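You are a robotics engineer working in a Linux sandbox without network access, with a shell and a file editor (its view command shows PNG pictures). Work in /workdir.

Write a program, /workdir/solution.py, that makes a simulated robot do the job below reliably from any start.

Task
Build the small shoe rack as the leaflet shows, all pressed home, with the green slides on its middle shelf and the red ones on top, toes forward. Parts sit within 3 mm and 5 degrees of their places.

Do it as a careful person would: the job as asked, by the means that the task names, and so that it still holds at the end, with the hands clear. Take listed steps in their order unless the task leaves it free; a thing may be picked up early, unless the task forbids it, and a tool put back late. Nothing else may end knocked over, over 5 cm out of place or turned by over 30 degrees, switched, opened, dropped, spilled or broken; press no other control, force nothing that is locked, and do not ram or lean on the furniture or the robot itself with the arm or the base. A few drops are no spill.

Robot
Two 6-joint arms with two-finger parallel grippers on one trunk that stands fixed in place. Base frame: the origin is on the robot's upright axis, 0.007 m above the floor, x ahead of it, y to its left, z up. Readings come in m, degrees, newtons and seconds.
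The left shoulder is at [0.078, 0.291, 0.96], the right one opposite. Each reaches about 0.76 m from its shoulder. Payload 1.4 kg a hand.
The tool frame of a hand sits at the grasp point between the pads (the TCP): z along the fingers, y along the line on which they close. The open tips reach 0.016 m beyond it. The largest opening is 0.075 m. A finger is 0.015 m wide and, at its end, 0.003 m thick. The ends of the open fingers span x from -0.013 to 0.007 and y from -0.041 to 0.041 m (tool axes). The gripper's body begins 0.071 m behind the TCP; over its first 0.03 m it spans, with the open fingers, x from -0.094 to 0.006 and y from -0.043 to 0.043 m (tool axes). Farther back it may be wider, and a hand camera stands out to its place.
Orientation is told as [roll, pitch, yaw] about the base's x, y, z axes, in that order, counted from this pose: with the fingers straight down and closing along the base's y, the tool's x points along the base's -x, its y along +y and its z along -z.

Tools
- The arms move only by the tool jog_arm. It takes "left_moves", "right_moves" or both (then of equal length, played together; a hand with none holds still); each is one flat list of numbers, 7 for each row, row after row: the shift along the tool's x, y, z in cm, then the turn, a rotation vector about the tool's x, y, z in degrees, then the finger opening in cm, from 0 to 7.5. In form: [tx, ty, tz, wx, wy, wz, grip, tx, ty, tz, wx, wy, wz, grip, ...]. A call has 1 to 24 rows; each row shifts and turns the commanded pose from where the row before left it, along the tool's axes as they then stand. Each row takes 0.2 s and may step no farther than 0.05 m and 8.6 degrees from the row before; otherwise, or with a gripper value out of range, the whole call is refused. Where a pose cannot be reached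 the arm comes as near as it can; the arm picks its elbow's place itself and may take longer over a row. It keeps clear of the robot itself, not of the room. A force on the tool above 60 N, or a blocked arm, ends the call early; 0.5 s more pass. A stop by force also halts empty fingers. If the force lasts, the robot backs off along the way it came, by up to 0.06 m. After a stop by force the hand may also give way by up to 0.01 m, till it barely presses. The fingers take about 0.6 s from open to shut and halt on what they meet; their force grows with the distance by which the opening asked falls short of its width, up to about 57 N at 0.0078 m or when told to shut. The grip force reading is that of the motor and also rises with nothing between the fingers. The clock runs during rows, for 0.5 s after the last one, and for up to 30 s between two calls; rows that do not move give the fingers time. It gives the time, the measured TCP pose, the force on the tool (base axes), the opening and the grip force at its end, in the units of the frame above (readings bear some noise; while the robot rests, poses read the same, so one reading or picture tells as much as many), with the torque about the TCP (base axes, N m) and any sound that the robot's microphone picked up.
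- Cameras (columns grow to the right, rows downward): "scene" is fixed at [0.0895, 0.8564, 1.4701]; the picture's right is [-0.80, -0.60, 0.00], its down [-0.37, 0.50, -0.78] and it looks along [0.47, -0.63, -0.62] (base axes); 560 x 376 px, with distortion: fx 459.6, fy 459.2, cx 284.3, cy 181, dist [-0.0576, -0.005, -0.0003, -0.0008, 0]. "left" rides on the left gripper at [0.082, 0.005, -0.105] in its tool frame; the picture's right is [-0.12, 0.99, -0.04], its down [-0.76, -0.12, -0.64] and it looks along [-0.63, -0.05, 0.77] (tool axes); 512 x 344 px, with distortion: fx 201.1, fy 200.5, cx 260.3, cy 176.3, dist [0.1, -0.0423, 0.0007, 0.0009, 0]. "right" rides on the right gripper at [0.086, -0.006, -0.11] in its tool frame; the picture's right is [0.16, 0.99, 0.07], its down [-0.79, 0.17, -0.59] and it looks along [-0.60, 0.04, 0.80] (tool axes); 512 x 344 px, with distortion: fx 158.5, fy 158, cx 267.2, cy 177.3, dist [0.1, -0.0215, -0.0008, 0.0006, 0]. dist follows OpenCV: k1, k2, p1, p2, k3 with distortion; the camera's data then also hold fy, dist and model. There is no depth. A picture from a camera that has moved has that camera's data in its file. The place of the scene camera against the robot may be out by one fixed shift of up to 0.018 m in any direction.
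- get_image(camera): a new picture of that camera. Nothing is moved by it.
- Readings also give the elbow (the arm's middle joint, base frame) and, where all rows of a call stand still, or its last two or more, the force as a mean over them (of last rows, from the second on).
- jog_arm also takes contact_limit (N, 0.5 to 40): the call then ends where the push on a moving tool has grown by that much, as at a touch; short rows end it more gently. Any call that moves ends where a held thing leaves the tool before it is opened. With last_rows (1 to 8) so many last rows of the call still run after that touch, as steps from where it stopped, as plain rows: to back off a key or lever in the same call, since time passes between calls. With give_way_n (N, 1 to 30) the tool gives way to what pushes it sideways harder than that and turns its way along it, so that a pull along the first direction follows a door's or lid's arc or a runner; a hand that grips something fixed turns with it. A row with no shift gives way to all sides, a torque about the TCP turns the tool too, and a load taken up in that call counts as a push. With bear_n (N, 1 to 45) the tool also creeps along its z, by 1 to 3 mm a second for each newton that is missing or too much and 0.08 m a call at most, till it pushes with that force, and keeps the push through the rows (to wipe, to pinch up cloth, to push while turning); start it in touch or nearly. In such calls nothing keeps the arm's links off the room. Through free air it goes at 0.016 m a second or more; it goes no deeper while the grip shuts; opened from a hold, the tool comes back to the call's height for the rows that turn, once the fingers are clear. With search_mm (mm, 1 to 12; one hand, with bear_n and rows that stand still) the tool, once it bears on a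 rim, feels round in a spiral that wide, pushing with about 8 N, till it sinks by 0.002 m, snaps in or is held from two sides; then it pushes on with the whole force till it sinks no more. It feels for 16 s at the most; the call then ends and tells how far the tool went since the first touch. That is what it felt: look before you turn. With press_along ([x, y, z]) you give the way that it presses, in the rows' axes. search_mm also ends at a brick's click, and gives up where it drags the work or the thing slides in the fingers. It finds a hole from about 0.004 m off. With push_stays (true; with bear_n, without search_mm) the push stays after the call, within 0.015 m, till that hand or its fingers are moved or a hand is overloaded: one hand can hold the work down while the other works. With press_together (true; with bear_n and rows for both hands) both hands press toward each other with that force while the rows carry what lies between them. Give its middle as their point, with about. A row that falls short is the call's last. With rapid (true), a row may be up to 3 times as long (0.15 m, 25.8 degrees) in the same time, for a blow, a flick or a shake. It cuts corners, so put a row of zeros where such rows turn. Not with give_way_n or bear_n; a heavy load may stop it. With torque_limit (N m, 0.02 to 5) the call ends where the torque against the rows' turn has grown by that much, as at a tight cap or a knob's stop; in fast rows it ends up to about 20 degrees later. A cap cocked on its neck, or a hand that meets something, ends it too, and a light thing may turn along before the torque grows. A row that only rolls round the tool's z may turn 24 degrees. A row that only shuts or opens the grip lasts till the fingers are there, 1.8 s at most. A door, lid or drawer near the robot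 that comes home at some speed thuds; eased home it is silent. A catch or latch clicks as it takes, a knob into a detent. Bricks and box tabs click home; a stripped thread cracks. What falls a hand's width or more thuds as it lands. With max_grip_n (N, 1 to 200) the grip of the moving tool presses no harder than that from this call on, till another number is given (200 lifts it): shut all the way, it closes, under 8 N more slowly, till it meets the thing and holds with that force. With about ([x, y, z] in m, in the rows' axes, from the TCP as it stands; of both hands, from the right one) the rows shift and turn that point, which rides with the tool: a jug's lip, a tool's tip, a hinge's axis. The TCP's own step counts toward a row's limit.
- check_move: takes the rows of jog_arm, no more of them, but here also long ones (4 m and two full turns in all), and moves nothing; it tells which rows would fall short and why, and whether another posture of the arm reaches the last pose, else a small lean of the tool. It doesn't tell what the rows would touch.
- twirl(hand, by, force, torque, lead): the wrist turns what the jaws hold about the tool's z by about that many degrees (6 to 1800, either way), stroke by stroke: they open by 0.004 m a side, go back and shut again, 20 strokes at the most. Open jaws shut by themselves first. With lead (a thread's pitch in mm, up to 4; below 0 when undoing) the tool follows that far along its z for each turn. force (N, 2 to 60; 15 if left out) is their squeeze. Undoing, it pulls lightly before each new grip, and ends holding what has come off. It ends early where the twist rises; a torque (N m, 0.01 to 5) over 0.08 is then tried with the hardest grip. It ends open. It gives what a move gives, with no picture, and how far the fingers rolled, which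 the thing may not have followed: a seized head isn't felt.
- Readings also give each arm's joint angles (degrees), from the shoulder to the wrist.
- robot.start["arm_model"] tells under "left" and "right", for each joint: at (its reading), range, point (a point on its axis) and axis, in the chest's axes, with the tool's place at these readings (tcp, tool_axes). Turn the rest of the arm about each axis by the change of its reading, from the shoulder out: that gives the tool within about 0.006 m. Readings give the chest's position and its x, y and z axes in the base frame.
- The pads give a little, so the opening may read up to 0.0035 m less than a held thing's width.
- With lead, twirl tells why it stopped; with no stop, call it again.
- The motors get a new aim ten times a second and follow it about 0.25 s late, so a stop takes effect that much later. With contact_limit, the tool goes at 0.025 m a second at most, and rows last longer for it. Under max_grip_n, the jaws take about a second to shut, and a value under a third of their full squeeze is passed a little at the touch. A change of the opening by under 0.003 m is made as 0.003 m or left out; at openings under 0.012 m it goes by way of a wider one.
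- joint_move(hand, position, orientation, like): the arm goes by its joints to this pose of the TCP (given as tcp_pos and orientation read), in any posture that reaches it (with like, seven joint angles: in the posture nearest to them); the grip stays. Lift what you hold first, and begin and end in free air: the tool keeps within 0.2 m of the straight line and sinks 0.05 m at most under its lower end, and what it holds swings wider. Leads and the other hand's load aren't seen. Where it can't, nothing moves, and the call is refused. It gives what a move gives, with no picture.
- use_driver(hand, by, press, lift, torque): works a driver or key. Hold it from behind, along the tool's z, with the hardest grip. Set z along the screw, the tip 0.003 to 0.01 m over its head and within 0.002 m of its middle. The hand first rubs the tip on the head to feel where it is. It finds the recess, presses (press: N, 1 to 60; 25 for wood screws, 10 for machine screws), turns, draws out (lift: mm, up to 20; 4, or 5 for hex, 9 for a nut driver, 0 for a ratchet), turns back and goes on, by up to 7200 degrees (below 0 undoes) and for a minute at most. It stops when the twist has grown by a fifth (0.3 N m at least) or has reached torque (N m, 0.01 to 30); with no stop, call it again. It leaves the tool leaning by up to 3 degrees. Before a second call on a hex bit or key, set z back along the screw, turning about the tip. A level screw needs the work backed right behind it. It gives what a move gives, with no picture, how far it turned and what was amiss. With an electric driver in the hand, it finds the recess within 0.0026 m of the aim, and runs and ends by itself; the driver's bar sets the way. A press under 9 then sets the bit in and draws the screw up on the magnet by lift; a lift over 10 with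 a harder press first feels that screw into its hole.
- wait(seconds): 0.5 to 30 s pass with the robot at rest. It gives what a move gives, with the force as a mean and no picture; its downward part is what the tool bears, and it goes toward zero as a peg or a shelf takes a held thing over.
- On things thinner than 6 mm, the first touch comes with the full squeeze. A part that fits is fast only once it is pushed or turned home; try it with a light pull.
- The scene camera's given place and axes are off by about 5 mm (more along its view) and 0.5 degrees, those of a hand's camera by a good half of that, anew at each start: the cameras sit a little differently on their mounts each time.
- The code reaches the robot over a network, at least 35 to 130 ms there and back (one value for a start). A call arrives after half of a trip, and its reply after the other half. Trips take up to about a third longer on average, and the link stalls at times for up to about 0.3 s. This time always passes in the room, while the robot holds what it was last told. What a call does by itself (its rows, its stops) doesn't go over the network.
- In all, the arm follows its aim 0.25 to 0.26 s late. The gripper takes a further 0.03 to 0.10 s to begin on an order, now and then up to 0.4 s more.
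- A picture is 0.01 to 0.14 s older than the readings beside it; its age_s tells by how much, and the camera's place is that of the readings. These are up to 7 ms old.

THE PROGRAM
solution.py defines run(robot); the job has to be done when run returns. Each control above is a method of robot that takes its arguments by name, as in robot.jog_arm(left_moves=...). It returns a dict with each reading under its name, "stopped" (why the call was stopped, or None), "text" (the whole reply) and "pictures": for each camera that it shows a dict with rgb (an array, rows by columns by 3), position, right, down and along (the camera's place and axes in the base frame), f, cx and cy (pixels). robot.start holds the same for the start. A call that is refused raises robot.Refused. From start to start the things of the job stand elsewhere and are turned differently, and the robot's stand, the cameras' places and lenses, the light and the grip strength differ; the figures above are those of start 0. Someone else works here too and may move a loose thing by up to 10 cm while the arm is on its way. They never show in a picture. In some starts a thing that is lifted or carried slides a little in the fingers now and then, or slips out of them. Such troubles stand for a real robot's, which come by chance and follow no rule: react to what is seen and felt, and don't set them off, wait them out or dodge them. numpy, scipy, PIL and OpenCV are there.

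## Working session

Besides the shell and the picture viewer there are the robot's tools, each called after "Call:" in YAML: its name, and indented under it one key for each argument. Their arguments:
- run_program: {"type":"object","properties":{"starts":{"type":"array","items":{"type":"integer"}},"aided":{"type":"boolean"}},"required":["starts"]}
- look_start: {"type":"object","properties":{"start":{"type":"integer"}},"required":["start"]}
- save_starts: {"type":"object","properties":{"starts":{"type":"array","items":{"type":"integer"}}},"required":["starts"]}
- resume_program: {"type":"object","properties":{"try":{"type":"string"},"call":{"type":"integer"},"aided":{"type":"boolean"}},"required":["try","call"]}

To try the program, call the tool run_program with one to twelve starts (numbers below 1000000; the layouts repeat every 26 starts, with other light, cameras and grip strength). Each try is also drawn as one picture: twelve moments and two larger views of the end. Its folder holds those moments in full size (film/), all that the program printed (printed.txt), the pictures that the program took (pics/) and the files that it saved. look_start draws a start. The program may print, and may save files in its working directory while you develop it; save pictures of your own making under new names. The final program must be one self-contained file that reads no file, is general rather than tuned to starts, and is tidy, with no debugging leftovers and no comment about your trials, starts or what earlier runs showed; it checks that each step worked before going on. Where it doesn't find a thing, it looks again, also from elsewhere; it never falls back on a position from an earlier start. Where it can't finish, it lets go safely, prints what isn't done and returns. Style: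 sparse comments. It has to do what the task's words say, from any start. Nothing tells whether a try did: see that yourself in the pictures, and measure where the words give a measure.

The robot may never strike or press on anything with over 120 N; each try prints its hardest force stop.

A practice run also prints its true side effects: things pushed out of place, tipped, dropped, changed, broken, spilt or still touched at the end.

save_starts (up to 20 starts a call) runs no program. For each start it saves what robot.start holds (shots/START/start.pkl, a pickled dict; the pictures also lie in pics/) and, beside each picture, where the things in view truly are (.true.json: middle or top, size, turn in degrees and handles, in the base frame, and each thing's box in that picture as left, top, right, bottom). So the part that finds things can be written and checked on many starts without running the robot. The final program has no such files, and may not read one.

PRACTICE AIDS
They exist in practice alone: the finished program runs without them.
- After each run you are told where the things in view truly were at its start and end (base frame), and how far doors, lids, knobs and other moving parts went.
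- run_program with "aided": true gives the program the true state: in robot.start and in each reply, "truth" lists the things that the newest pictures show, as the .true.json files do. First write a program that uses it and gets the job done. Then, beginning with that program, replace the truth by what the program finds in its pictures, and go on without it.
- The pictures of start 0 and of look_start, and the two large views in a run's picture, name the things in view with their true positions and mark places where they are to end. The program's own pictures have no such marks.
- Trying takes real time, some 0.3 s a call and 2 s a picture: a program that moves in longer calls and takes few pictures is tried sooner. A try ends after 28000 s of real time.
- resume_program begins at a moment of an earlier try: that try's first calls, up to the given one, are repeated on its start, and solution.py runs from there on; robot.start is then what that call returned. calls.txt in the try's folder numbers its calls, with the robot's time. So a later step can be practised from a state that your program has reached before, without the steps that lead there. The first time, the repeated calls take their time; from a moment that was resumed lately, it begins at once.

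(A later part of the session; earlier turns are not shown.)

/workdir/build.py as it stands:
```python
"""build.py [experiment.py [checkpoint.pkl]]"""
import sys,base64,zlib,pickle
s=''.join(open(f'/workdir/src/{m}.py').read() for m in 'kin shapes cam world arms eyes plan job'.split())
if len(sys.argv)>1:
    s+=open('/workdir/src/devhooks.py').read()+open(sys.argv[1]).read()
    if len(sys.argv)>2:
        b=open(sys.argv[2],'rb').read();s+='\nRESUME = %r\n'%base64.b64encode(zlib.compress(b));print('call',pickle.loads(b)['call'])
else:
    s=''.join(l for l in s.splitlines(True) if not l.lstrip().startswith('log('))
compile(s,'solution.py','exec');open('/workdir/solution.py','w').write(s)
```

```bash
cd /workdir && cat src/plan.py src/arms.py
```

```text
# ---------------------------------------------------------------- choosing grips and places

NEVER, NARROW, BATCH = 1000.0, 0.005, 5000
SAME = {TUBE: np.array([flip @ pose(rz(a)) for flip in (np.eye(4), pose(rx(180), TUBE_LENGTH * UP)) for a in range(0, 360, 15)]),
        SHELF: pose(rz([0, 180])), SLIDE: np.eye(4)[None]}
# How far to the side the fingers may come down: a slide's soft, round strap makes way for them.
NUDGES = {TUBE: np.zeros(1), SHELF: np.zeros(1), SLIDE: np.array([0, -0.003, 0.003, -0.006, 0.006])}


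class Grip:
    """A hand's pose in a thing, the opening to come with, the width that it holds, and its drawback."""

    def __init__(self, T, opening, width, cost):
        self.T, self.opening, self.width, self.cost = T, opening, width, cost


def grips_for(shape, s):
    if shape is TUBE:
        return [Grip(pose(tool_axes(0, tilt), (TUBE_LENGTH * s - 0.016) * UP) @ shift(z=-short), 0.04, 2 * TUBE_RADIUS * s,
                     400 * short + (tilt < 0)) for tilt in range(-90, 91, 6) for short in (0, 0.008)]
    if shape is SLIDE:
        strap = [Grip(pose(tool_axes(heading, tilt), np.array([0.017 + way * back, 0, 0.024]) * s), OPEN, SLIDE_WIDTH * s,
                      abs(tilt - 15) / 40 + 60 * back)
                 for heading, way in ((0, -1), (180, 1)) for tilt in (-20, 0, 15, 25, *range(33, 75, 4)) for back in (0, 0.012)]
        aslant = [Grip(pose(rx(lean) @ tool_axes(heading, tilt), (x * s, 0, 0.029)), OPEN, SLIDE_WIDTH * s, 6 + abs(lean) / 3)
                  for heading, x in ((0, 0.011), (180, 0.023)) for tilt in (0, 15, 30, 38, 46) for lean in (-16, -8, 8, 16)]
        heel = [Grip(pose(tool_axes(0, tilt), (x * s, 0, 0.005)) @ shift(*-FINGERTIP), OPEN, 0.047 * s, 12)
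                for x in (-0.02, -0.036) for tilt in range(20, 50, 5)]
        return strap + aslant + heel
    rim = [Grip(pose(tool_axes(heading, tilt), (0, RIM_AT * s, 0)), 0.026, 0.0134 * s, abs(tilt - 15) / 40)
           for heading in (0, 180) for tilt in range(-18, 55, 3)]
    edge = [Grip(pose(tool_axes(heading, 90) @ rz(roll), np.array([x, 0.002 - SHELF_HALF[1], -SKIRT / 2]) * s), 0.04, SKIRT * s,
                 1 + abs(heading - 90) / 60 + 15 * abs(x))
            for heading in range(45, 136, 15) for roll in (-90, 90) for x in (-0.05, 0, 0.05)]
    rib = [Grip(pose(tool_axes(heading, tilt), (SLOT_PITCH[0] / 2 * s, heading / 90 * (tilt - 21) * 0.00018, -0.009)) @ shift(-0.0015, 0, -0.016),
                0.03, 0.008 * s, 12 + abs(tilt - 21) / 40) for heading in (-90, 90) for tilt in range(0, 55, 3)]
    return rim + edge + rib


def way_off(T):
    """The way that a hand leaves a grip: up, or backwards if one finger is under the other."""
    return np.where(np.abs(T[..., 2, 1:2]) < 0.7, UP, -T[..., :3, 2])


def backed(T, distance):
    return pose(T[..., :3, :3], T[..., :3, 3] + np.asarray(distance)[..., None] * way_off(T))


class Planner:
    def __init__(self, world):
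        self.world = world

    def grips(self, thing, hand):
        """The grips at which the hand's body stays off the thing itself."""
        s = self.world.size
        body = hand_balls(OPEN, self.world.mount[hand][:3, 3])[FINGER_BALLS:]
        grips = grips_for(thing.shape, s)
        centres = apply(np.array([grip.T for grip in grips]), body[:, :3])
        room = np.min([box_distance(centres, box * s) for box in thing.shape.boxes], 0) - body[:, 3]
        return [grip for grip, free in zip(grips, room.min(1)) if free > 0.006]

    def rate(self, hand, poses, opening, skip=(), bearing_on=None):
        """Cost of each hand pose, by the room for the joints and round the arm, there and on the way in."""
        world, flat = self.world, poses.reshape(-1, 4, 4)
        if len(flat) > BATCH:
            batches = np.array_split(flat, 1 + len(flat) // BATCH)
            return np.concatenate([self.rate(hand, batch, opening, skip, bearing_on) for batch in batches]).reshape(poses.shape[:-2])
        cost, live = np.zeros(len(flat)), np.flatnonzero(inverse(hand, flat)[1] > -20)
        boxes = world.boxes(skip)
        for distance in (0, 0.04):
            if not len(live):
                break
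            q, room = world.joints_for(hand, backed(flat[live], distance))
            if bearing_on is not None and not distance:
                give = yielding(hand, q, apply(flat[live], bearing_on[None])[:, 0])
                cost[live] += 3 * length(give[:, 3:])
                room = np.minimum(room, 10 + joint_room(q + 45 * give))
            live, q, room = live[room > 4], q[room > 4], room[room > 4]
            centres, radii = world.balls(hand, q, opening)
            radii[:FINGER_BALLS] -= 0.006
            clear = clearance(centres, radii, *boxes, world.floor)
            cost[live] += 8 / np.minimum(room, 30) + 0.012 / np.clip(clear, 0.001, 0.025) + (q[:, 0] / 70) ** 4
            live = live[clear > 0.006]
        result = np.full(len(flat), NEVER)
        result[live] = cost[live]
        return result.reshape(poses.shape[:-2])

    def rate_grips(self, hand, thing, places, grips, pressing=False):
        """Costs by place, grip and way round."""
        turns = scaled(SAME[thing.shape], self.world.size)
        poses = places[..., None, None, :, :] @ turns @ np.array([grip.T for grip in grips])[:, None]
        bearing_on = np.zeros(3) if pressing and thing.shape is TUBE else None
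        cost = self.rate(hand, poses, max(grip.width for grip in grips) + NARROW, [thing], bearing_on)
        return cost + np.array([grip.cost / 2 for grip in grips])[:, None]

    def turned(self, thing, grip, way):
        return Grip(scaled(SAME[thing.shape][way], self.world.size) @ grip.T, grip.opening, grip.width, grip.cost)

    def pick(self, things, goal):
        """The hand, thing and grip that get to the goal with the least trouble."""
        options = []
        grips = {hand: self.grips(things[0], hand) for hand in SIDE}
        ahead = {hand: self.rate_grips(hand, things[0], goal, grips[hand], True).min(1) for hand in SIDE}
        if things[0].shape is SLIDE:
            ahead = self.relay(things[0], goal)[0]
        if things[0].shape is SHELF:
            edge = {hand: min(cost for cost, grip in zip(ahead[hand], grips[hand]) if abs(grip.T[2, 1]) > 0.7) for hand in SIDE}
            ahead = {hand: np.minimum(ahead[hand], [4 + edge[OTHER[hand]] + 6 * grip.cost for grip in grips[hand]]) for hand in SIDE}
        for hand, (rank, thing) in itertools.product(SIDE, enumerate(thing for thing in things if thing.placed())):
            nudges = NUDGES[thing.shape]
            cost = self.rate_grips(hand, thing, self.world.place(thing) @ shift(y=nudges), grips[hand])
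            cost = (cost + 1500 * np.abs(nudges)[:, None, None]).min(0) + np.minimum(ahead[hand], 30)[:, None]
            g, way = np.unravel_index(cost.argmin(), cost.shape)
            options.append((cost.min() + 0.6 * (rank // 2), hand, thing, self.turned(thing, grips[hand][g], way)))
        best = min(options, key=lambda option: option[0], default=[NEVER])
        if best[0] >= NEVER:
            raise Trouble(f"no hand can take the {things[0].name}")
        return best[1:]

    def present_grip(self, hand):
        thing = self.world.held(hand)
        return Grip(inv(self.world.relative(thing, hand)), thing.girth + 0.012, thing.girth, 0)

    def delivery(self, hand, goal):
        """The way round in which the hand can bring what it holds to the goal, or None."""
        thing = self.world.held(hand)
        cost = self.rate_grips(hand, thing, goal, [self.present_grip(hand)], True)[0]
        return SAME[thing.shape][cost.argmin()] if cost.min() < NEVER else None

    def push_options(self, hand, thing, point):
        """Ways for a hand's shut fingers to bear down on a point: cost, pose in the thing, spot of the hand, its arm's balls."""
        world, options = self.world, []
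        ways = [(FINGERTIP, range(0, 88 if thing.shape is SHELF else 43, 3))]
        ways += [(np.array([FINGER_FRONT, 0, z]), [90]) for z in (-0.04, -0.025, -0.01) if thing.shape is TUBE]
        for spot, tilts in ways:
            poses = pose(tool_axes(*combinations(range(-120, 121, 3), tilts)), point) @ shift(*-spot)
            cost = self.rate(hand, shift(z=0.006) @ poses, 0, bearing_on=spot)
            options += [(c, T, spot) for c, T in zip(cost, poses) if c < NEVER]
        return [(cost, inv(world.place(thing)) @ T, spot, world.balls(hand, world.joints_for(hand, T)[0], 0))
                for cost, T, spot in sorted(options, key=lambda option: option[0])[:60]]

    def pushes(self, thing, points):
        """For each of one or two points (the left one first) a hand, its pose in the thing and the spot that bears."""
        choices = []
        for hands in itertools.combinations(SIDE, len(points)):
            options = [[(hand, *option) for option in self.push_options(hand, thing, point)] for hand, point in zip(hands, points)]
            choices += itertools.product(*options)
        for choice in sorted(choices, key=lambda choice: sum(option[1] for option in choice)):
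            if len(choice) == 1 or ball_distance(*choice[0][4], *choice[1][4]) > 0.04:
                return [(hand, T, spot) for hand, _, T, spot, _ in choice]
        raise Trouble(f"no hand can press the {thing.name}")

    def entry(self, hand, thing, grip):
        """The widest opening at which the fingers keep off the things around, and the hand's pose in the thing for it."""
        world, options = self.world, []
        for nudge, opening in itertools.product(NUDGES[thing.shape], np.linspace(grip.opening, grip.width + NARROW, 6)):
            T = shift(y=nudge) @ grip.T
            centres, radii = world.balls(hand, world.joints_for(hand, world.place(thing) @ T)[0], opening)
            clear = clearance(centres[:FINGER_BALLS], radii[:FINGER_BALLS], *world.boxes([thing]), 0)
            options.append((min(clear, 0.002) - abs(nudge) / 2, opening, T))
        return max(options, key=lambda option: option[0])[1:]

    def onward(self, hand, thing, places, goal, count):
        """The best grips for the goal, and the costs of taking the thing on to it from each of the places."""
        grips = self.grips(thing, hand)
        there = self.rate_grips(hand, thing, goal, grips, True).min(1)
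        best = np.argsort(there)[:np.clip((there < NEVER).sum(), 1, count)]
        grips = [grips[g] for g in best]
        return grips, self.rate_grips(hand, thing, places, grips) + there[best, None]

    def free(self, thing, places, margin, skip=()):
        points = apply(places, thing.shape.points * self.world.size)
        return clearance(points, 0, *self.world.boxes([thing, *skip]), 0) > margin

    def meeting(self, giver, goal):
        """Where in the air one hand holds a shelf out, and the grip with which the other takes it."""
        world, taker = self.world, OTHER[giver]
        thing, held = world.held(giver), self.present_grip(giver)
        x, y, z, yaw = world.rng.uniform([0.22, -0.4, world.floor + 0.14, -180], [0.6, 0.4, world.floor + 0.42, 180], (60000, 4)).T
        places = shift(x, y, z) @ pose(rz(yaw))
        places = places[(inverse(giver, places @ held.T)[1] > 10) & (apply(places, CORNERS)[..., 0].min(1) > ROBOT_BOX[1, 0])]
        places = places[self.free(thing, places, 0.03)][:500]
        grips, cost = self.onward(taker, thing, places, goal, 70)
        cost += (self.rate(giver, places @ held.T, held.opening, [thing]) + ~self.free(thing, places, 0.05))[:, None, None]
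        balls = {hand: hand_balls(0.04, world.mount[hand][:3, 3]) for hand in SIDE}
        poses = SAME[SHELF] @ np.array([grip.T for grip in grips])[:, None]
        apart = ball_distance(apply(poses, balls[taker][:, :3]), balls[taker][:, 3], apply(held.T, balls[giver][:, :3]), balls[giver][:, 3])
        cost += NEVER * (apart < 0.015) + 0.2 / np.clip(apart, 0.015, 0.06)
        for k, g, way in zip(*np.unravel_index(np.argsort(cost, None)[:(cost < NEVER).sum()], cost.shape)):
            theirs = world.balls(giver, world.joints_for(giver, backed(places[k] @ held.T, [0, 0.04]))[0], 0.04)
            ours = world.balls(taker, world.joints_for(taker, backed(places[k] @ poses[g, way], [0, 0.05]))[0], 0.04)
            if ball_distance(*ours, theirs[0].reshape(-1, 3), np.tile(theirs[1], 2)).min() > min(0.03, 0.8 * apart[g, way]):
                return places[k], self.turned(thing, grips[g], way)
        raise Trouble("the hands can't meet")

    def stations(self, thing):
        """Free places to put a thing down: on the work, on the block or on a shelf."""
        world, n = self.world, 1500
        hull = cv2.convexHull(np.float32(world.ground))
        spots = world.rng.uniform(world.ground.min(0), world.ground.max(0), (n, 2))
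        spots = [[*spot, world.floor] for spot in spots if cv2.pointPolygonTest(hull, tuple(spot), False) > 0]
        for support in world.shelves[1:] + [world.block]:
            covered = any(tube.done and tube.parent is support for tube in world.tubes)
            if thing.shape is SLIDE and support.placed() and not covered:
                top = support.shape.boxes[0, 1] * world.size
                spots += list(apply(world.place(support), top * world.rng.uniform([-0.7, -0.4, 1], [0.7, 0.4, 1], (n // 15, 3))))
        places = pose(rz(world.rng.uniform(0, 360, len(spots))), spots) @ scaled(lying(thing)[0], world.size)
        return places[self.free(thing, shift(z=0.01) @ places, 0.008)]

    def relay(self, thing, goal):
        """Costs of getting to the goal, by way of places to grip anew: for each hand's grips, and for those places."""
        places, direct, here = self.stations(thing), {}, {}
        for hand in SIDE:
            grips = self.grips(thing, hand)
            direct[hand] = self.rate_grips(hand, thing, goal, grips, True).min(-1)
            here[hand] = self.rate_grips(hand, thing, places, grips).min(-1)
        ahead = direct
        for _ in range(3):
            onward = 2 + np.min([(here[hand] + ahead[hand]).min(1) for hand in SIDE], 0)
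            ahead = {hand: np.minimum(direct[hand], (here[hand] + onward[:, None]).min(0, initial=NEVER)) for hand in SIDE}
        return ahead, places, onward

    def station(self, hand, goal=None):
        """Where to put down what the hand holds; with a goal, on the way there."""
        thing = self.world.held(hand)
        places, onward = (self.stations(thing), 0) if goal is None else self.relay(thing, goal)[1:]
        held = self.present_grip(hand)
        cost = onward + self.rate(hand, places @ held.T, held.opening, [thing])
        if not (cost < NEVER).any():
            raise Trouble(f"no place to put the {thing.name} down")
        return places[cost.argmin()]


# ---------------------------------------------------------------- moving the arms

OPEN = 0.075


class Trouble(Exception):
    """A step didn't go as it should."""


class Arms:
    """Moves the soft, sticky arms so that the hands truly get where they should."""

    STICKING = np.array([0.1, 0.3, 0.15, 0.6, 0.45, 0.4])
    SCATTER = np.array([0.1, 0.15, 0.25, 0.25, 0.2, 0.2])

    def __init__(self, robot, world):
        self.robot, self.world = robot, world
        self.aim = dict(world.q)
        self.opening = {hand: min(world.width[hand], OPEN) for hand in SIDE}
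        self.droop = {hand: np.zeros(6) for hand in SIDE}
        self.force = {hand: np.zeros(3) for hand in SIDE}
        self.snaps, self.stopped, self.reply, self.adrift = 0, None, robot.start, set(SIDE)

    def note(self, reply):
        self.reply = reply
        self.world.read(reply)
        self.force = {hand: np.array(reply[hand + "_contact_force"]) for hand in SIDE}
        self.snaps += sum(line.count("snap") for line in reply["text"].split("\n") if "heard" in line)
        self.stopped = reply["stopped"] or ("out of reach" if "out of reach" in reply["text"] else None)

    def anchor(self, hand):
        """Makes the commanded pose, from which the rows count and which a stop changes, that of the aim."""
        T = forward(hand, self.aim[hand])[0]
        turn = Rotation.from_matrix(T[:3, :3] @ DOWN_TOOL).as_euler("xyz", degrees=True)
        with contextlib.suppress(self.robot.Refused):
            self.note(self.robot.joint_move(hand=hand, position=T[:3, 3].tolist(), orientation=turn.tolist(),
                                            like=list(self.reply[hand + "_joint angles"])))
            if not self.stopped:
                self.adrift.remove(hand)

    def send(self, paths, pressing=False, **options):
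        """Runs the hands' aims through lists of joint angles, a row for each, and lets the arms come to rest."""
        for hand in self.adrift & set(paths):
            self.anchor(hand)
        longest = max(len(path) for path in paths.values()) + 2
        for first in range(0, longest, 24):
            moves, aims = {}, {}
            for hand, path in paths.items():
                q = np.asarray(path)[np.minimum(np.arange(first, min(first + 24, longest)), len(path) - 1)]
                T = forward(hand, np.vstack([self.aim[hand], q]))[0]
                steps = untwist(inv(T[:-1]) @ T[1:])
                rows = np.c_[100 * steps[:, :3], np.degrees(steps[:, 3:]), np.full(len(q), 100 * self.opening[hand])]
                moves[hand + "_moves"], aims[hand] = rows.ravel().tolist(), q[-1]
            try:
                reply = self.robot.jog_arm(**moves, **options)
            except self.robot.Refused as refusal:
                raise Trouble(f"a move was refused: {refusal}")
            self.aim.update(aims)
            self.note(reply)
            if self.stopped:
                self.adrift = set(SIDE)
                self.aim.update({hand: self.world.q[hand] for hand in paths})
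                if pressing:
                    return
                raise Trouble(f"a move ended early: {self.stopped}")

    def paced(self, hand, path, stride):
        """Rows along a path of joint angles, at most stride apart, easing in and out."""
        path = np.vstack([self.aim[hand], path])
        path = np.vstack([np.linspace(a, b, 2 + int(np.abs(b - a).max()))[1:] for a, b in zip(path, path[1:])])
        path = np.vstack([self.aim[hand], path])
        T = forward(hand, path)[0]
        far, turn = gap(T[:-1], T[1:])
        run = np.r_[0, np.cumsum(np.maximum(far / stride, turn / min(8.2, 250 * stride)) + 1e-9)]
        n = int(np.ceil(run[-1] + (1 if run[-1] > 2 else 0)))
        pace = np.r_[0.5, np.ones(n - 2), 0.5] if n > 3 else np.ones(n)
        at = np.cumsum(pace) / pace.sum() * run[-1]
        return np.stack([np.interp(at, run, joint) for joint in path.T], 1)

    def lead(self, hand, change):
        """How far the aims must lie beyond the joints to move them by this change."""
        return self.droop[hand] + self.STICKING * np.clip(change / 0.1, -1, 1)

    def learn(self, hand, change):
        miss = self.aim[hand] - self.world.q[hand] - self.lead(hand, change)
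        self.droop[hand] += np.clip(miss, -0.8, 0.8) * 0.5 * (np.abs(change) > 0.3)

    def relax(self, hand):
        """Takes the pull off the joints, so that they stay put."""
        self.send({hand: self.paced(hand, [self.world.q[hand] + self.droop[hand]], 0.02)})

    def grip(self, hand, opening, force=200):
        self.opening[hand] = opening
        self.send({hand: [self.aim[hand]]}, max_grip_n=force)

    def joints(self, hand, goal):
        q, room = self.world.joints_for(hand, goal)
        if np.min(room) < 0:
            raise Trouble("a pose is out of reach")
        return q

    def glide(self, hand, goal, stride=0.015):
        """A straight move."""
        here, q = self.world.hand(hand), self.world.q[hand]
        path = self.joints(hand, blend(here, goal, np.linspace(0, 1, 2 + int(gap(here, goal)[0] / 0.01))[1:]))
        leads = self.lead(hand, np.diff(np.vstack([q, path]), axis=0))
        self.send({hand: self.paced(hand, np.vstack([q + leads[0], path + leads]), stride)})

    def approach(self, hand, goal, back, again=False):
        """Draws back and comes to the goal with each joint running one way, so that the last miss can be taken off."""
        q, off = self.joints(hand, np.array([goal, shift(*back) @ goal]))
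        if again:
            aim, way, reached = self.approached
            aim = aim + (q - reached) - 0.4 * np.clip(q - reached, -self.SCATTER, self.SCATTER)
        else:
            way = np.where(q > off, 1, -1)
            aim = q + self.lead(hand, way)
        swing = np.maximum(2 * self.STICKING + 2 * self.SCATTER - np.abs(q - off), 0)
        self.send({hand: self.paced(hand, [self.world.q[hand] + off - q, aim + off - q - way * swing, aim + off - q, aim], 0.004)})
        self.approached = aim, way, self.world.q[hand]
        self.learn(hand, way)

    def sink(self, hand, depth):
        """Goes on straight down after an approach."""
        here = self.world.hand(hand)
        change = self.joints(hand, shift(z=-depth) @ here) - self.world.q[hand]
        self.send({hand: self.paced(hand, [self.aim[hand] + change], 0.003)})

    def press(self, points, most):
        """Hands bear straight down on their points, harder and harder, till something snaps or an aim leads a joint by most."""
        rest = {hand: self.world.q[hand] for hand in points}
        trim = {hand: np.zeros(6) for hand in points}
        for force in (8, 16, 23, 29, 34, 39, 44):
            paths, spent = {}, []
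            for hand, q in rest.items():
                lead = trim[hand] + force * 0.7 ** (len(points) - 1) * yielding(hand, q, points[hand])
                share = min(most / np.abs(lead).max(), 1)
                paths[hand] = self.paced(hand, [np.clip(q + share * lead, JOINT_LOW, JOINT_HIGH)], 0.012)
                spent.append(share < 1)
            if self.snaps:
                break
            self.send(paths, pressing=True)
            sunk = max((forward(hand, q)[0] - forward(hand, self.world.q[hand])[0])[2, 3] for hand, q in rest.items())
            if all(spent) or self.stopped or sunk > 0.014 + 0.0006 * force:
                break
            for hand, q in rest.items():
                trim[hand][3:] += 0.7 * (q - self.world.q[hand])[3:]
        for pressing in (True, False):
            if pressing or self.stopped:
                self.send({hand: self.paced(hand, [q], 0.025) for hand, q in rest.items()}, pressing)

    def room(self, hand, q, obstacles, width=None):
        """Clearance of the arm and what it holds, at each of a stack of joint angles."""
        world, held = self.world, self.world.held(hand)
        centres, radii = world.balls(hand, q, width)
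        load = apply(world.hand(hand, q=q), apply(world.relative(held, hand), held.shape.points * world.size) if held else FINGER_GAP)
        own = length(load[..., None, :] - centres[..., None, UPPER_ARM_BALLS, :]).min((-1, -2)) - 0.05
        centres, radii = np.concatenate([centres, load], -2), np.r_[radii, np.zeros(load.shape[-2])]
        return np.min([own, clearance(centres, radii, *obstacles[0]), ball_distance(centres, radii, *obstacles[1]) - 0.015], 0)

    def standoff(self, hand, T, least, way=None):
        """The nearest pose, at least so far off T, that has free air round it."""
        world = self.world
        poses = shift(*(np.arange(0, 0.17, 0.01)[:, None] * (way_off(T) if way is None else way)).T) @ T
        q, room = world.joints_for(hand, poses)
        n = max(np.argmax(np.r_[room < 1, True]), 1)
        clear = self.room(hand, q[:n], world.obstacles(hand, [world.held(hand)]), max(self.opening[hand], world.width[hand]))
        cut_off = np.minimum.accumulate(clear) < min(clear[0], 0) - 0.008
        return poses[np.argmax(np.minimum(clear, 0.02) + np.minimum(np.arange(n) - 100 * least, 0) - 0.5 * cut_off)]

    def back_off(self, hand, least, way=None):
        self.glide(hand, self.standoff(hand, self.world.hand(hand), least, way))

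    def vias(self, hand, start, goal, scatter):
        """Postures strewn round the straight way, mostly above it."""
        rng, n = self.world.rng, int(400 * scatter)
        poses = forward(hand, start + rng.choice([0, 0, 0.3, 0.5, 0.7, 1, 1], (n, 1)) * (goal - start))[0]
        size = rng.uniform(0.1, scatter, (n, 1))
        poses[:, :3, 3] += size * rng.normal([-0.04, 0, 0.07], 0.06, (n, 3))
        outward = rz(bearing(hand, poses[:, :3, 3]))[..., 1] * rng.normal(-0.1, 0.2, (n, 1))
        poses[:, :3, :3] = rot(size * (outward + rng.normal(0, 0.3, (n, 1)) * UP)) @ poses[:, :3, :3]
        q, room = inverse(hand, poses)
        return q[room > 5]

    def route(self, hand, goal):
        """Corners of a path in joint angles that keeps clear of everything."""
        world, start = self.world, self.world.q[hand]
        obstacles = world.obstacles(hand, [world.held(hand)])
        width = max(world.width[hand], self.opening[hand])
        A, B = forward(hand, np.array([start, goal]))[0]
        ends = self.room(hand, np.array([start, goal]), obstacles, width) - 0.003

        def shortfall(q):
            T = forward(hand, q)[0]
            needed = np.minimum(np.minimum(ends[0] + 0.25 * gap(T, A)[0], ends[1] + 0.25 * gap(T, B)[0]), 0.022)
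            return needed - self.room(hand, q, obstacles, width)

        @functools.cache
        def blocked(a, b):
            return shortfall(np.linspace(a, b, 3 + int(np.abs(np.subtract(a, b)).max() / 2.5))).max()

        for scatter, allowed in ((1.6, 0), (4, 0), (4, 0.006), (1.6, 0.012), (4, 0.012)):
            vias = self.vias(hand, start, goal, scatter)
            nodes = np.vstack([start, goal, vias[shortfall(vias) < allowed][:int(60 * scatter)]])
            far = effort(nodes[:, None] - nodes) + 10 * (1 - np.eye(len(nodes)))
            nodes = [tuple(node) for node in nodes]
            for i, j in zip(*np.unravel_index(np.argsort(far[0][:, None] + far + far[1], None), far.shape)):
                if all(blocked(nodes[a], nodes[b]) <= allowed for a, b in ((0, i), (j, 1), (i, j))):
                    return [nodes[k] for k in dict.fromkeys([0, i, j, 1])]
        raise Trouble("no clear way for the arm")

    def travel(self, hand, goal, check=None):
        """Goes by a clear way. With a check, it does so in legs and ends, telling False, where the check fails."""
        corners = np.array(self.route(hand, self.joints(hand, goal)))
        change = corners[-1] - corners[-2]
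        corners[-1] += self.lead(hand, change)
        rows = self.paced(hand, corners[1:], 0.01)
        for leg in np.array_split(rows, 1 + len(rows) // 24 if check else 1):
            self.send({hand: self.paced(hand, leg, 0.035 if check else 0.045)})
            if check and not check():
                return False
        self.learn(hand, change)
        return True
```

```bash
cd /workdir && python build.py && wc solution.py && grep -n "truth\|log(\|sys\." solution.py | head; head -30 solution.py; du -sh runs; df -h /workdir | tail -1
```

```text
  1983  12353 100697 solution.py
956:    logs = np.log(sample(view.soft, uv) + 5)
import contextlib
import functools
import itertools

import cv2
import numpy as np
from scipy.spatial.transform import Rotation

# ---------------------------------------------------------------- poses

UP = np.array([0.0, 0.0, 1.0])
DOWN_TOOL = np.diag([-1.0, 1.0, -1.0])
SIDE = {"left": 1.0, "right": -1.0}
OTHER = {"left": "right", "right": "left"}


def rot(v):
    v = np.asarray(v, float)
    if v.ndim == 1:
        return cv2.Rodrigues(v)[0]
    return Rotation.from_rotvec(v.reshape(-1, 3)).as_matrix().reshape(v.shape + (3,))


def rotvec(R):
    return Rotation.from_matrix(R).as_rotvec()


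def about(axis, deg):
    a = np.radians(deg)
    i, j = (axis + 1) % 3, (axis + 2) % 3
26G	runs
/dev/vda        252G   27G   55G  34% /
```

Call:
run_program:
  starts: [208,209,210,211,212,213,214,215]

```text
start 208: the program ran to its end; ended at 946 s after 722 calls; force stops 0; side effects: none; picture: runs/038_start208/film.png
truly, at the start (base frame, m): small blue shelf middle [0.548, 0.076, 0.759], turned -88.0 degrees; small green slide middle [0.398, 0.409, 0.769], turned 28.0 degrees; small green slide middle [0.543, 0.46, 0.769], turned -178.0 degrees; small red slide middle [0.446, -0.338, 0.769], turned 9.0 degrees; small red slide middle [0.615, -0.324, 0.769], turned 12.0 degrees; small cream shelf middle [0.532, -0.166, 0.759], turned 0.0 degrees; small pink shelf middle [0.466, 0.303, 0.759], turned -165.0 degrees; short tube middle [0.405, -0.053, 0.811], turned 18.0 degrees; short tube middle [0.359, -0.055, 0.811], turned 171.0 degrees; short tube middle [0.402, 0.014, 0.811], turned 82.0 degrees; short tube middle [0.356, 0.012, 0.811], turned -16.0 degrees; short tube middle [0.399, 0.081, 0.811], turned -179.0 degrees; short tube middle [0.353, 0.079, 0.811], turned 3.0 degrees; short tube middle [0.396, 0.148, 0.811], turned -175.0 degrees; short tube middle [0.35, 0.146, 0.811], turned -59.0 degrees; tube block middle [0.378, 0.047, 0.757], turned 93.0 degrees
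truly, at the end (base frame, m): small blue shelf middle [0.548, 0.075, 0.759], turned -88.0 degrees; small green slide middle [0.545, 0.13, 0.922], turned -178.0 degrees; small green slide middle [0.549, 0.023, 0.922], turned -178.0 degrees; small red slide middle [0.549, 0.021, 1.047], turned -177.0 degrees; small red slide middle [0.545, 0.131, 1.047], turned -178.0 degrees; small cream shelf middle [0.548, 0.075, 0.884], turned -88.0 degrees; small pink shelf middle [0.548, 0.075, 1.009], turned 92.0 degrees; short tube middle [0.612, -0.055, 0.823], turned -44.0 degrees; short tube middle [0.491, -0.059, 0.823], turned 125.0 degrees; short tube middle [0.604, 0.21, 0.823], turned 155.0 degrees; short tube middle [0.492, -0.059, 0.948], turned -62.0 degrees; short tube middle [0.483, 0.206, 0.823], turned 180.0 degrees; short tube middle [0.483, 0.206, 0.948], turned 92.0 degrees; short tube middle [0.612, -0.055, 0.948], turned 124.0 degrees; short tube middle [0.604, 0.21, 0.948], turned 15.0 degrees

start 209: the program ran to its end; ended at 481 s after 410 calls; force stops 0; side effects: kr middle is still touched; picture: runs/038_start209/film.png
truly, at the start (base frame, m): small blue shelf middle [0.575, 0.02, 0.762], turned -113.0 degrees; small green slide middle [0.519, 0.422, 0.772], turned 8.0 degrees; small green slide middle [0.567, -0.358, 0.772], turned 155.0 degrees; small red slide middle [0.7, 0.387, 0.772], turned 173.0 degrees; small red slide middle [0.41, -0.319, 0.772], turned 16.0 degrees; small cream shelf middle [0.579, 0.269, 0.762], turned -9.0 degrees; small pink shelf middle [0.532, -0.217, 0.762], turned -18.0 degrees; short tube middle [0.467, 0.157, 0.815], turned -175.0 degrees; short tube middle [0.51, 0.14,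 0.815], turned 137.0 degrees; short tube middle [0.442, 0.094, 0.815], turned 102.0 degrees; short tube middle [0.485, 0.077, 0.815], turned 43.0 degrees; short tube middle [0.417, 0.031, 0.815], turned 92.0 degrees; short tube middle [0.46, 0.014, 0.815], turned 175.0 degrees; short tube middle [0.392, -0.032, 0.815], turned 71.0 degrees; short tube middle [0.435, -0.049, 0.815], turned 85.0 degrees; tube block middle [0.451, 0.054, 0.76], turned -112.0 degrees
truly, at the end (base frame, m): small blue shelf middle [0.579, 0.018, 0.762], turned -113.0 degrees; small green slide middle [0.519, 0.422, 0.772], turned 8.0 degrees; small green slide middle [0.567, -0.358, 0.772], turned 155.0 degrees; small red slide middle [0.7, 0.387, 0.772], turned 173.0 degrees; small red slide middle [0.41, -0.319, 0.772], turned 16.0 degrees; small cream shelf middle [0.416, 0.219, 0.93], turned -17.0 degrees; small pink shelf middle [0.532, -0.217, 0.762], turned -18.0 degrees; short tube middle [0.686, 0.118, 0.826], turned -132.0 degrees; short tube middle [0.575, 0.164, 0.826], turned -178.0 degrees; short tube middle [0.584, -0.128, 0.826], turned 71.0 degrees; short tube middle [0.486, 0.077, 0.815], turned 43.0 degrees; short tube middle [0.472, -0.081, 0.826], turned 107.0 degrees; short tube middle [0.461, 0.014, 0.815], turned 175.0 degrees; short tube middle [0.435, -0.049, 0.815], turned 85.0 degrees; tube block middle [0.452, 0.054, 0.76], turned -112.0 degrees; rack board middle [0.542, 0.035, 0.742], turned -100.0 degrees
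Stopped because the hands can't meet. Not done: the cream shelf, a green slide, a green slide, a tube on the cream shelf, a tube on the cream shelf, a tube on the cream shelf, a tube on the cream shelf, the check of a green slide, the check of a green slide, the pink shelf, a red slide, a red slide, the check of a red slide, the check of a red slide.

start 210: the program ran to its end; ended at 959 s after 743 calls; force stops 0; side effects: none; picture: runs/038_start210/film.png
truly, at the start (base frame, m): small blue shelf middle [0.568, -0.034, 0.763], turned -93.0 degrees; small green slide middle [0.398, -0.421, 0.775], turned 7.0 degrees; small green slide middle [0.559, -0.445, 0.775], turned -161.0 degrees; small red slide middle [0.461, 0.385, 0.775], turned -139.0 degrees; small red slide middle [0.592, 0.37, 0.775], turned 12.0 degrees; small cream shelf middle [0.484, 0.224, 0.763], turned 4.0 degrees; small pink shelf middle [0.446, -0.292, 0.758], turned -180.0 degrees; short tube middle [0.421, -0.15, 0.822], turned -12.0 degrees; short tube middle [0.37, -0.15, 0.822], turned 81.0 degrees; short tube middle [0.422, -0.075, 0.822], turned -69.0 degrees; short tube middle [0.37, -0.074, 0.822], turned -57.0 degrees; short tube middle [0.423, 0.001, 0.822], turned -10.0 degrees; short tube middle [0.371, 0.001, 0.822], turned 33.0 degrees; short tube middle [0.424, 0.076, 0.822], turned -135.0 degrees; short tube middle [0.372, 0.077, 0.822], turned -146.0 degrees; tube block middle [0.397, -0.037, 0.761], turned 89.0 degrees
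truly, at the end (base frame, m): small blue shelf middle [0.561, -0.032, 0.763], turned -93.0 degrees; small green slide middle [0.558, -0.091, 0.947], turned 177.0 degrees; small green slide middle [0.565, 0.028, 0.947], turned 176.0 degrees; small red slide middle [0.565, 0.027, 1.087], turned 176.0 degrees; small red slide middle [0.558, -0.092, 1.087], turned 177.0 degrees; small cream shelf middle [0.561, -0.032, 0.904], turned -93.0 degrees; small pink shelf middle [0.561, -0.032, 1.044], turned -93.0 degrees; short tube middle [0.485, -0.177, 0.976], turned -58.0 degrees; short tube middle [0.62, -0.185, 0.976], turned 63.0 degrees; short tube middle [0.503, 0.12, 0.976], turned -12.0 degrees; short tube middle [0.485, -0.177, 0.835], turned -30.0 degrees; short tube middle [0.638, 0.112, 0.976], turned 1.0 degrees; short tube middle [0.62, -0.185, 0.835], turned -44.0 degrees; short tube middle [0.638, 0.112, 0.835], turned -32.0 degrees; short tube middle [0.503, 0.12, 0.835], turned -60.0 degrees; tube block middle [0.4, -0.037, 0.761], turned 90.0 degrees

start 211: the program ran to its end; ended at 1007 s after 791 calls; force stops 0; side effects: none; picture: runs/038_start211/film.png
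truly, at the start (base frame, m): small blue shelf middle [0.536, 0.178, 0.76], turned -82.0 degrees; small green slide middle [0.512, 0.578, 0.771], turned 5.0 degrees; small green slide middle [0.606, -0.2, 0.771], turned 1.0 degrees; small red slide middle [0.439, -0.227, 0.771], turned 1.0 degrees; small red slide middle [0.335, 0.549, 0.771], turned 5.0 degrees; small cream shelf middle [0.384, 0.427, 0.755], turned 7.0 degrees; small pink shelf middle [0.517, -0.077, 0.76], turned 7.0 degrees; short tube middle [0.41, 0.044, 0.819], turned 139.0 degrees; short tube middle [0.358, 0.043, 0.819], turned 84.0 degrees; short tube middle [0.407, 0.12, 0.819], turned 147.0 degrees; short tube middle [0.356, 0.118, 0.819], turned -152.0 degrees; short tube middle [0.405, 0.195, 0.819], turned 158.0 degrees; short tube middle [0.353, 0.193, 0.819], turned -136.0 degrees; short tube middle [0.402, 0.27, 0.819], turned -106.0 degrees; short tube middle [0.351, 0.268, 0.819], turned -6.0 degrees; tube block middle [0.38, 0.156, 0.758], turned 92.0 degrees
truly, at the end (base frame, m): small blue shelf middle [0.543, 0.177, 0.76], turned -82.0 degrees; small green slide middle [0.552, 0.117, 0.943], turned -171.0 degrees; small green slide middle [0.534, 0.236, 0.943], turned -171.0 degrees; small red slide middle [0.551, 0.117, 1.083], turned -171.0 degrees; small red slide middle [0.534, 0.235, 1.083], turned -171.0 degrees; small cream shelf middle [0.543, 0.177, 0.9], turned -82.0 degrees; small pink shelf middle [0.543, 0.177, 1.04], turned 98.0 degrees; short tube middle [0.454, 0.313, 0.972], turned 146.0 degrees; short tube middle [0.498, 0.02, 0.972], turned 120.0 degrees; short tube middle [0.631, 0.04, 0.972], turned 153.0 degrees; short tube middle [0.588,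 0.333, 0.972], turned -26.0 degrees; short tube middle [0.498, 0.02, 0.832], turned -151.0 degrees; short tube middle [0.454, 0.313, 0.832], turned 156.0 degrees; short tube middle [0.588, 0.333, 0.832], turned -55.0 degrees; short tube middle [0.631, 0.04, 0.832], turned 30.0 degrees; tube block middle [0.384, 0.155, 0.758], turned 92.0 degrees

start 212: the program ran to its end; ended at 1358 s after 1121 calls; force stops 0; side effects: none; picture: runs/038_start212/film.png
truly, at the start (base frame, m): small blue shelf middle [0.597, 0.027, 0.772], turned -93.0 degrees; small green slide middle [0.497, 0.421, 0.782], turned 20.0 degrees; small green slide middle [0.583, -0.37, 0.782], turned -26.0 degrees; small red slide middle [0.436, -0.361, 0.782], turned -15.0 degrees; small red slide middle [0.668, 0.406, 0.782], turned -171.0 degrees; small cream shelf middle [0.533, -0.21, 0.772], turned -3.0 degrees; small pink shelf middle [0.592, 0.272, 0.772], turned -176.0 degrees; short tube middle [0.45, -0.081, 0.827], turned -48.0 degrees; short tube middle [0.402, -0.076, 0.827], turned 36.0 degrees; short tube middle [0.456, -0.011, 0.827], turned 125.0 degrees; short tube middle [0.408, -0.006, 0.827], turned -21.0 degrees; short tube middle [0.463, 0.059, 0.827], turned 8.0 degrees; short tube middle [0.415, 0.063, 0.827], turned -116.0 degrees; short tube middle [0.47, 0.129, 0.827], turned 24.0 degrees; short tube middle [0.422, 0.133, 0.827], turned -103.0 degrees; tube block middle [0.436, 0.026, 0.77], turned 85.0 degrees
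truly, at the end (base frame, m): small blue shelf middle [0.587, 0.033, 0.772], turned -91.0 degrees; small green slide middle [0.589, 0.089, 0.943], turned 178.0 degrees; small green slide middle [0.586, -0.022, 0.943], turned 178.0 degrees; small red slide middle [0.587, 0.09, 1.074], turned 179.0 degrees; small red slide middle [0.583, -0.023, 1.074], turned 178.0 degrees; small cream shelf middle [0.587, 0.033, 0.903], turned 88.0 degrees; small pink shelf middle [0.587, 0.033, 1.033], turned 89.0 degrees; short tube middle [0.646, -0.107, 0.839], turned -148.0 degrees; short tube middle [0.52, -0.104, 0.839], turned -35.0 degrees; short tube middle [0.653, 0.17, 0.839], turned -156.0 degrees; short tube middle [0.646, -0.107, 0.969], turned -31.0 degrees; short tube middle [0.527, 0.173, 0.839], turned 69.0 degrees; short tube middle [0.52, -0.104, 0.969], turned 174.0 degrees; short tube middle [0.527, 0.173, 0.969], turned 88.0 degrees; short tube middle [0.653, 0.169, 0.969], turned -99.0 degrees

start 213: the program ran to its end; ended at 1003 s after 803 calls; force stops 0; side effects: none; picture: runs/038_start213/film.png
truly, at the start (base frame, m): small blue shelf middle [0.532, -0.069, 0.764], turned -99.0 degrees; small green slide middle [0.44, -0.453, 0.774], turned 144.0 degrees; small green slide middle [0.631, 0.295, 0.774], turned -22.0 degrees; small red slide middle [0.293, -0.4, 0.774], turned 167.0 degrees; small red slide middle [0.484, 0.34, 0.774], turned 159.0 degrees; small cream shelf middle [0.478, 0.205, 0.759], turned -13.0 degrees; small pink shelf middle [0.408, -0.297, 0.764], turned -15.0 degrees; short tube middle [0.356, -0.139, 0.818], turned -152.0 degrees; short tube middle [0.31, -0.126, 0.818], turned 9.0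 degrees; short tube middle [0.375, -0.072, 0.818], turned -153.0 degrees; short tube middle [0.329, -0.059, 0.818], turned 166.0 degrees; short tube middle [0.393, -0.005, 0.818], turned 10.0 degrees; short tube middle [0.347, 0.008, 0.818], turned -73.0 degrees; short tube middle [0.411, 0.062, 0.818], turned -91.0 degrees; short tube middle [0.365, 0.075, 0.818], turned 107.0 degrees; tube block middle [0.361, -0.032, 0.762], turned 75.0 degrees
truly, at the end (base frame, m): small blue shelf middle [0.536, -0.069, 0.764], turned -100.0 degrees; small green slide middle [0.547, -0.016, 0.933], turned 170.0 degrees; small green slide middle [0.527, -0.124, 0.933], turned 170.0 degrees; small red slide middle [0.525, -0.123, 1.062], turned 171.0 degrees; small red slide middle [0.547, -0.015, 1.062], turned 170.0 degrees; small cream shelf middle [0.536, -0.069, 0.893], turned -100.0 degrees; small pink shelf middle [0.536, -0.069, 1.022], turned 80.0 degrees; short tube middle [0.499, 0.077, 0.959], turned -117.0 degrees; short tube middle [0.451, -0.193, 0.959], turned -75.0 degrees; short tube middle [0.573, -0.215, 0.959], turned 153.0 degrees; short tube middle [0.451, -0.193, 0.83], turned 112.0 degrees; short tube middle [0.499, 0.076, 0.83], turned 30.0 degrees; short tube middle [0.622, 0.054, 0.959], turned -54.0 degrees; short tube middle [0.574, -0.215, 0.83], turned -173.0 degrees; short tube middle [0.622, 0.055, 0.83], turned 141.0 degrees; tube block middle [0.364, -0.032, 0.762], turned 74.0 degrees

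start 214: the program ran to its end; ended at 738 s after 507 calls; force stops 0; side effects: kr tube7 on the floor; kr green0 is still touched; picture: runs/038_start214/film.png
truly, at the start (base frame, m): small blue shelf middle [0.426, 0.019, 0.775], turned 80.0 degrees; small green slide middle [0.366, 0.446, 0.784], turned -17.0 degrees; small green slide middle [0.388, -0.333, 0.784], turned -7.0 degrees; small red slide middle [0.522, 0.412, 0.784], turned 174.0 degrees; small red slide middle [0.221, -0.33, 0.784], turned 171.0 degrees; small cream shelf middle [0.364, 0.323, 0.769], turned 171.0 degrees; small pink shelf middle [0.348, -0.21, 0.775], turned 173.0 degrees; short tube middle [0.274, -0.046, 0.826], turned -25.0 degrees; short tube middle [0.231, -0.031, 0.826], turned -78.0 degrees; short tube middle [0.295, 0.018, 0.826], turned -58.0 degrees; short tube middle [0.252, 0.032, 0.826], turned -132.0 degrees; short tube middle [0.316, 0.081, 0.826], turned 110.0 degrees; short tube middle [0.273, 0.095, 0.826], turned 48.0 degrees; short tube middle [0.337, 0.144, 0.826], turned 86.0 degrees; short tube middle [0.294, 0.159, 0.826], turned 83.0 degrees; tube block middle [0.284, 0.057, 0.773], turned 72.0 degrees
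truly, at the end (base frame, m): small blue shelf middle [0.396, 0.037, 0.775], turned 72.0 degrees; small green slide middle [0.28, 0.047, 0.998], turned -176.0 degrees; small green slide middle [0.389, -0.334, 0.784], turned -7.0 degrees; small red slide middle [0.522, 0.411, 0.784], turned 174.0 degrees; small red slide middle [0.222, -0.331, 0.784], turned 171.0 degrees; small cream shelf middle [0.396, 0.037, 0.899], turned 72.0 degrees; small pink shelf middle [0.349, -0.21, 0.775], turned 173.0 degrees; short tube middle [0.266, -0.071, 0.827], turned -30.0 degrees; short tube middle [0.225, -0.05, 0.826], turned -79.0 degrees; short tube middle [0.295, 0.003, 0.827], turned -59.0 degrees; short tube middle [0.298, -0.069, 0.838], turned 153.0 degrees; short tube middle [0.38, 0.181, 0.838], turned 65.0 degrees; short tube middle [0.411, -0.106, 0.838], turned -86.0 degrees; short tube middle [0.494, 0.143, 0.838], turned 161.0 degrees; tube block middle [0.279, 0.038, 0.773], turned 71.0 degrees; rack board middle [0.383, 0.053, 0.755], turned -99.0 degrees
Stopped because no place to put the green slide down. Not done: a green slide, a green slide, a tube on the cream shelf, a tube on the cream shelf, a tube on the cream shelf, a tube on the cream shelf, the check of a green slide, the check of a green slide, the pink shelf, a red slide, a red slide, the check of a red slide, the check of a red slide.

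start 215: the program ran to its end; ended at 1063 s after 764 calls; force stops 0; side effects: none; picture: runs/038_start215/film.png
truly, at the start (base frame, m): small blue shelf middle [0.552, -0.068, 0.767], turned -71.0 degrees; small green slide middle [0.426, -0.48, 0.776], turned 39.0 degrees; small green slide middle [0.539, 0.323, 0.776], turned 20.0 degrees; small red slide middle [0.378, 0.284, 0.776], turned 171.0 degrees; small red slide middle [0.727, -0.423, 0.776], turned 4.0 degrees; small cream shelf middle [0.472, 0.172, 0.767], turned -163.0 degrees; small pink shelf middle [0.524, -0.311, 0.767], turned -161.0 degrees; short tube middle [0.415, -0.195, 0.817], turned -93.0 degrees; short tube middle [0.371, -0.2, 0.817], turned -144.0 degrees; short tube middle [0.408, -0.131, 0.817], turned -152.0 degrees; short tube middle [0.364, -0.135, 0.817], turned -7.0 degrees; short tube middle [0.402, -0.066, 0.817], turned 72.0 degrees; short tube middle [0.357, -0.071, 0.817], turned -176.0 degrees; short tube middle [0.395, -0.002, 0.817], turned 161.0 degrees; short tube middle [0.351, -0.006, 0.817], turned 52.0 degrees; tube block middle [0.383, -0.101, 0.765], turned 96.0 degrees
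truly, at the end (base frame, m): small blue shelf middle [0.551, -0.071, 0.767], turned -71.0 degrees; small green slide middle [0.534, -0.022, 0.924], turned -161.0 degrees; small green slide middle [0.569, -0.12, 0.924], turned -161.0 degrees; small red slide middle [0.533, -0.022, 1.045], turned -162.0 degrees; small red slide middle [0.566, -0.121, 1.045], turned -161.0 degrees; small cream shelf middle [0.551, -0.071, 0.887], turned 108.0 degrees; small pink shelf middle [0.551, -0.071, 1.007], turned -71.0 degrees; short tube middle [0.455, 0.032, 0.949], turned -110.0 degrees; short tube middle [0.536, -0.21, 0.949], turned 140.0 degrees; short tube middle [0.566, 0.069, 0.949], turned -125.0 degrees; short tube middle [0.455, 0.032, 0.828], turned -9.0 degrees; short tube middle [0.537, -0.21, 0.828], turned 99.0 degrees; short tube middle [0.646, -0.173, 0.949], turned 167.0 degrees; short tube middle [0.565, 0.069, 0.828], turned 140.0 degrees; tube block middle [0.387, -0.1, 0.765], turned 96.0 degrees
```

View /workdir/runs/038_start214/film.png

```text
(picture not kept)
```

View /workdir/runs/038_start209/film.png

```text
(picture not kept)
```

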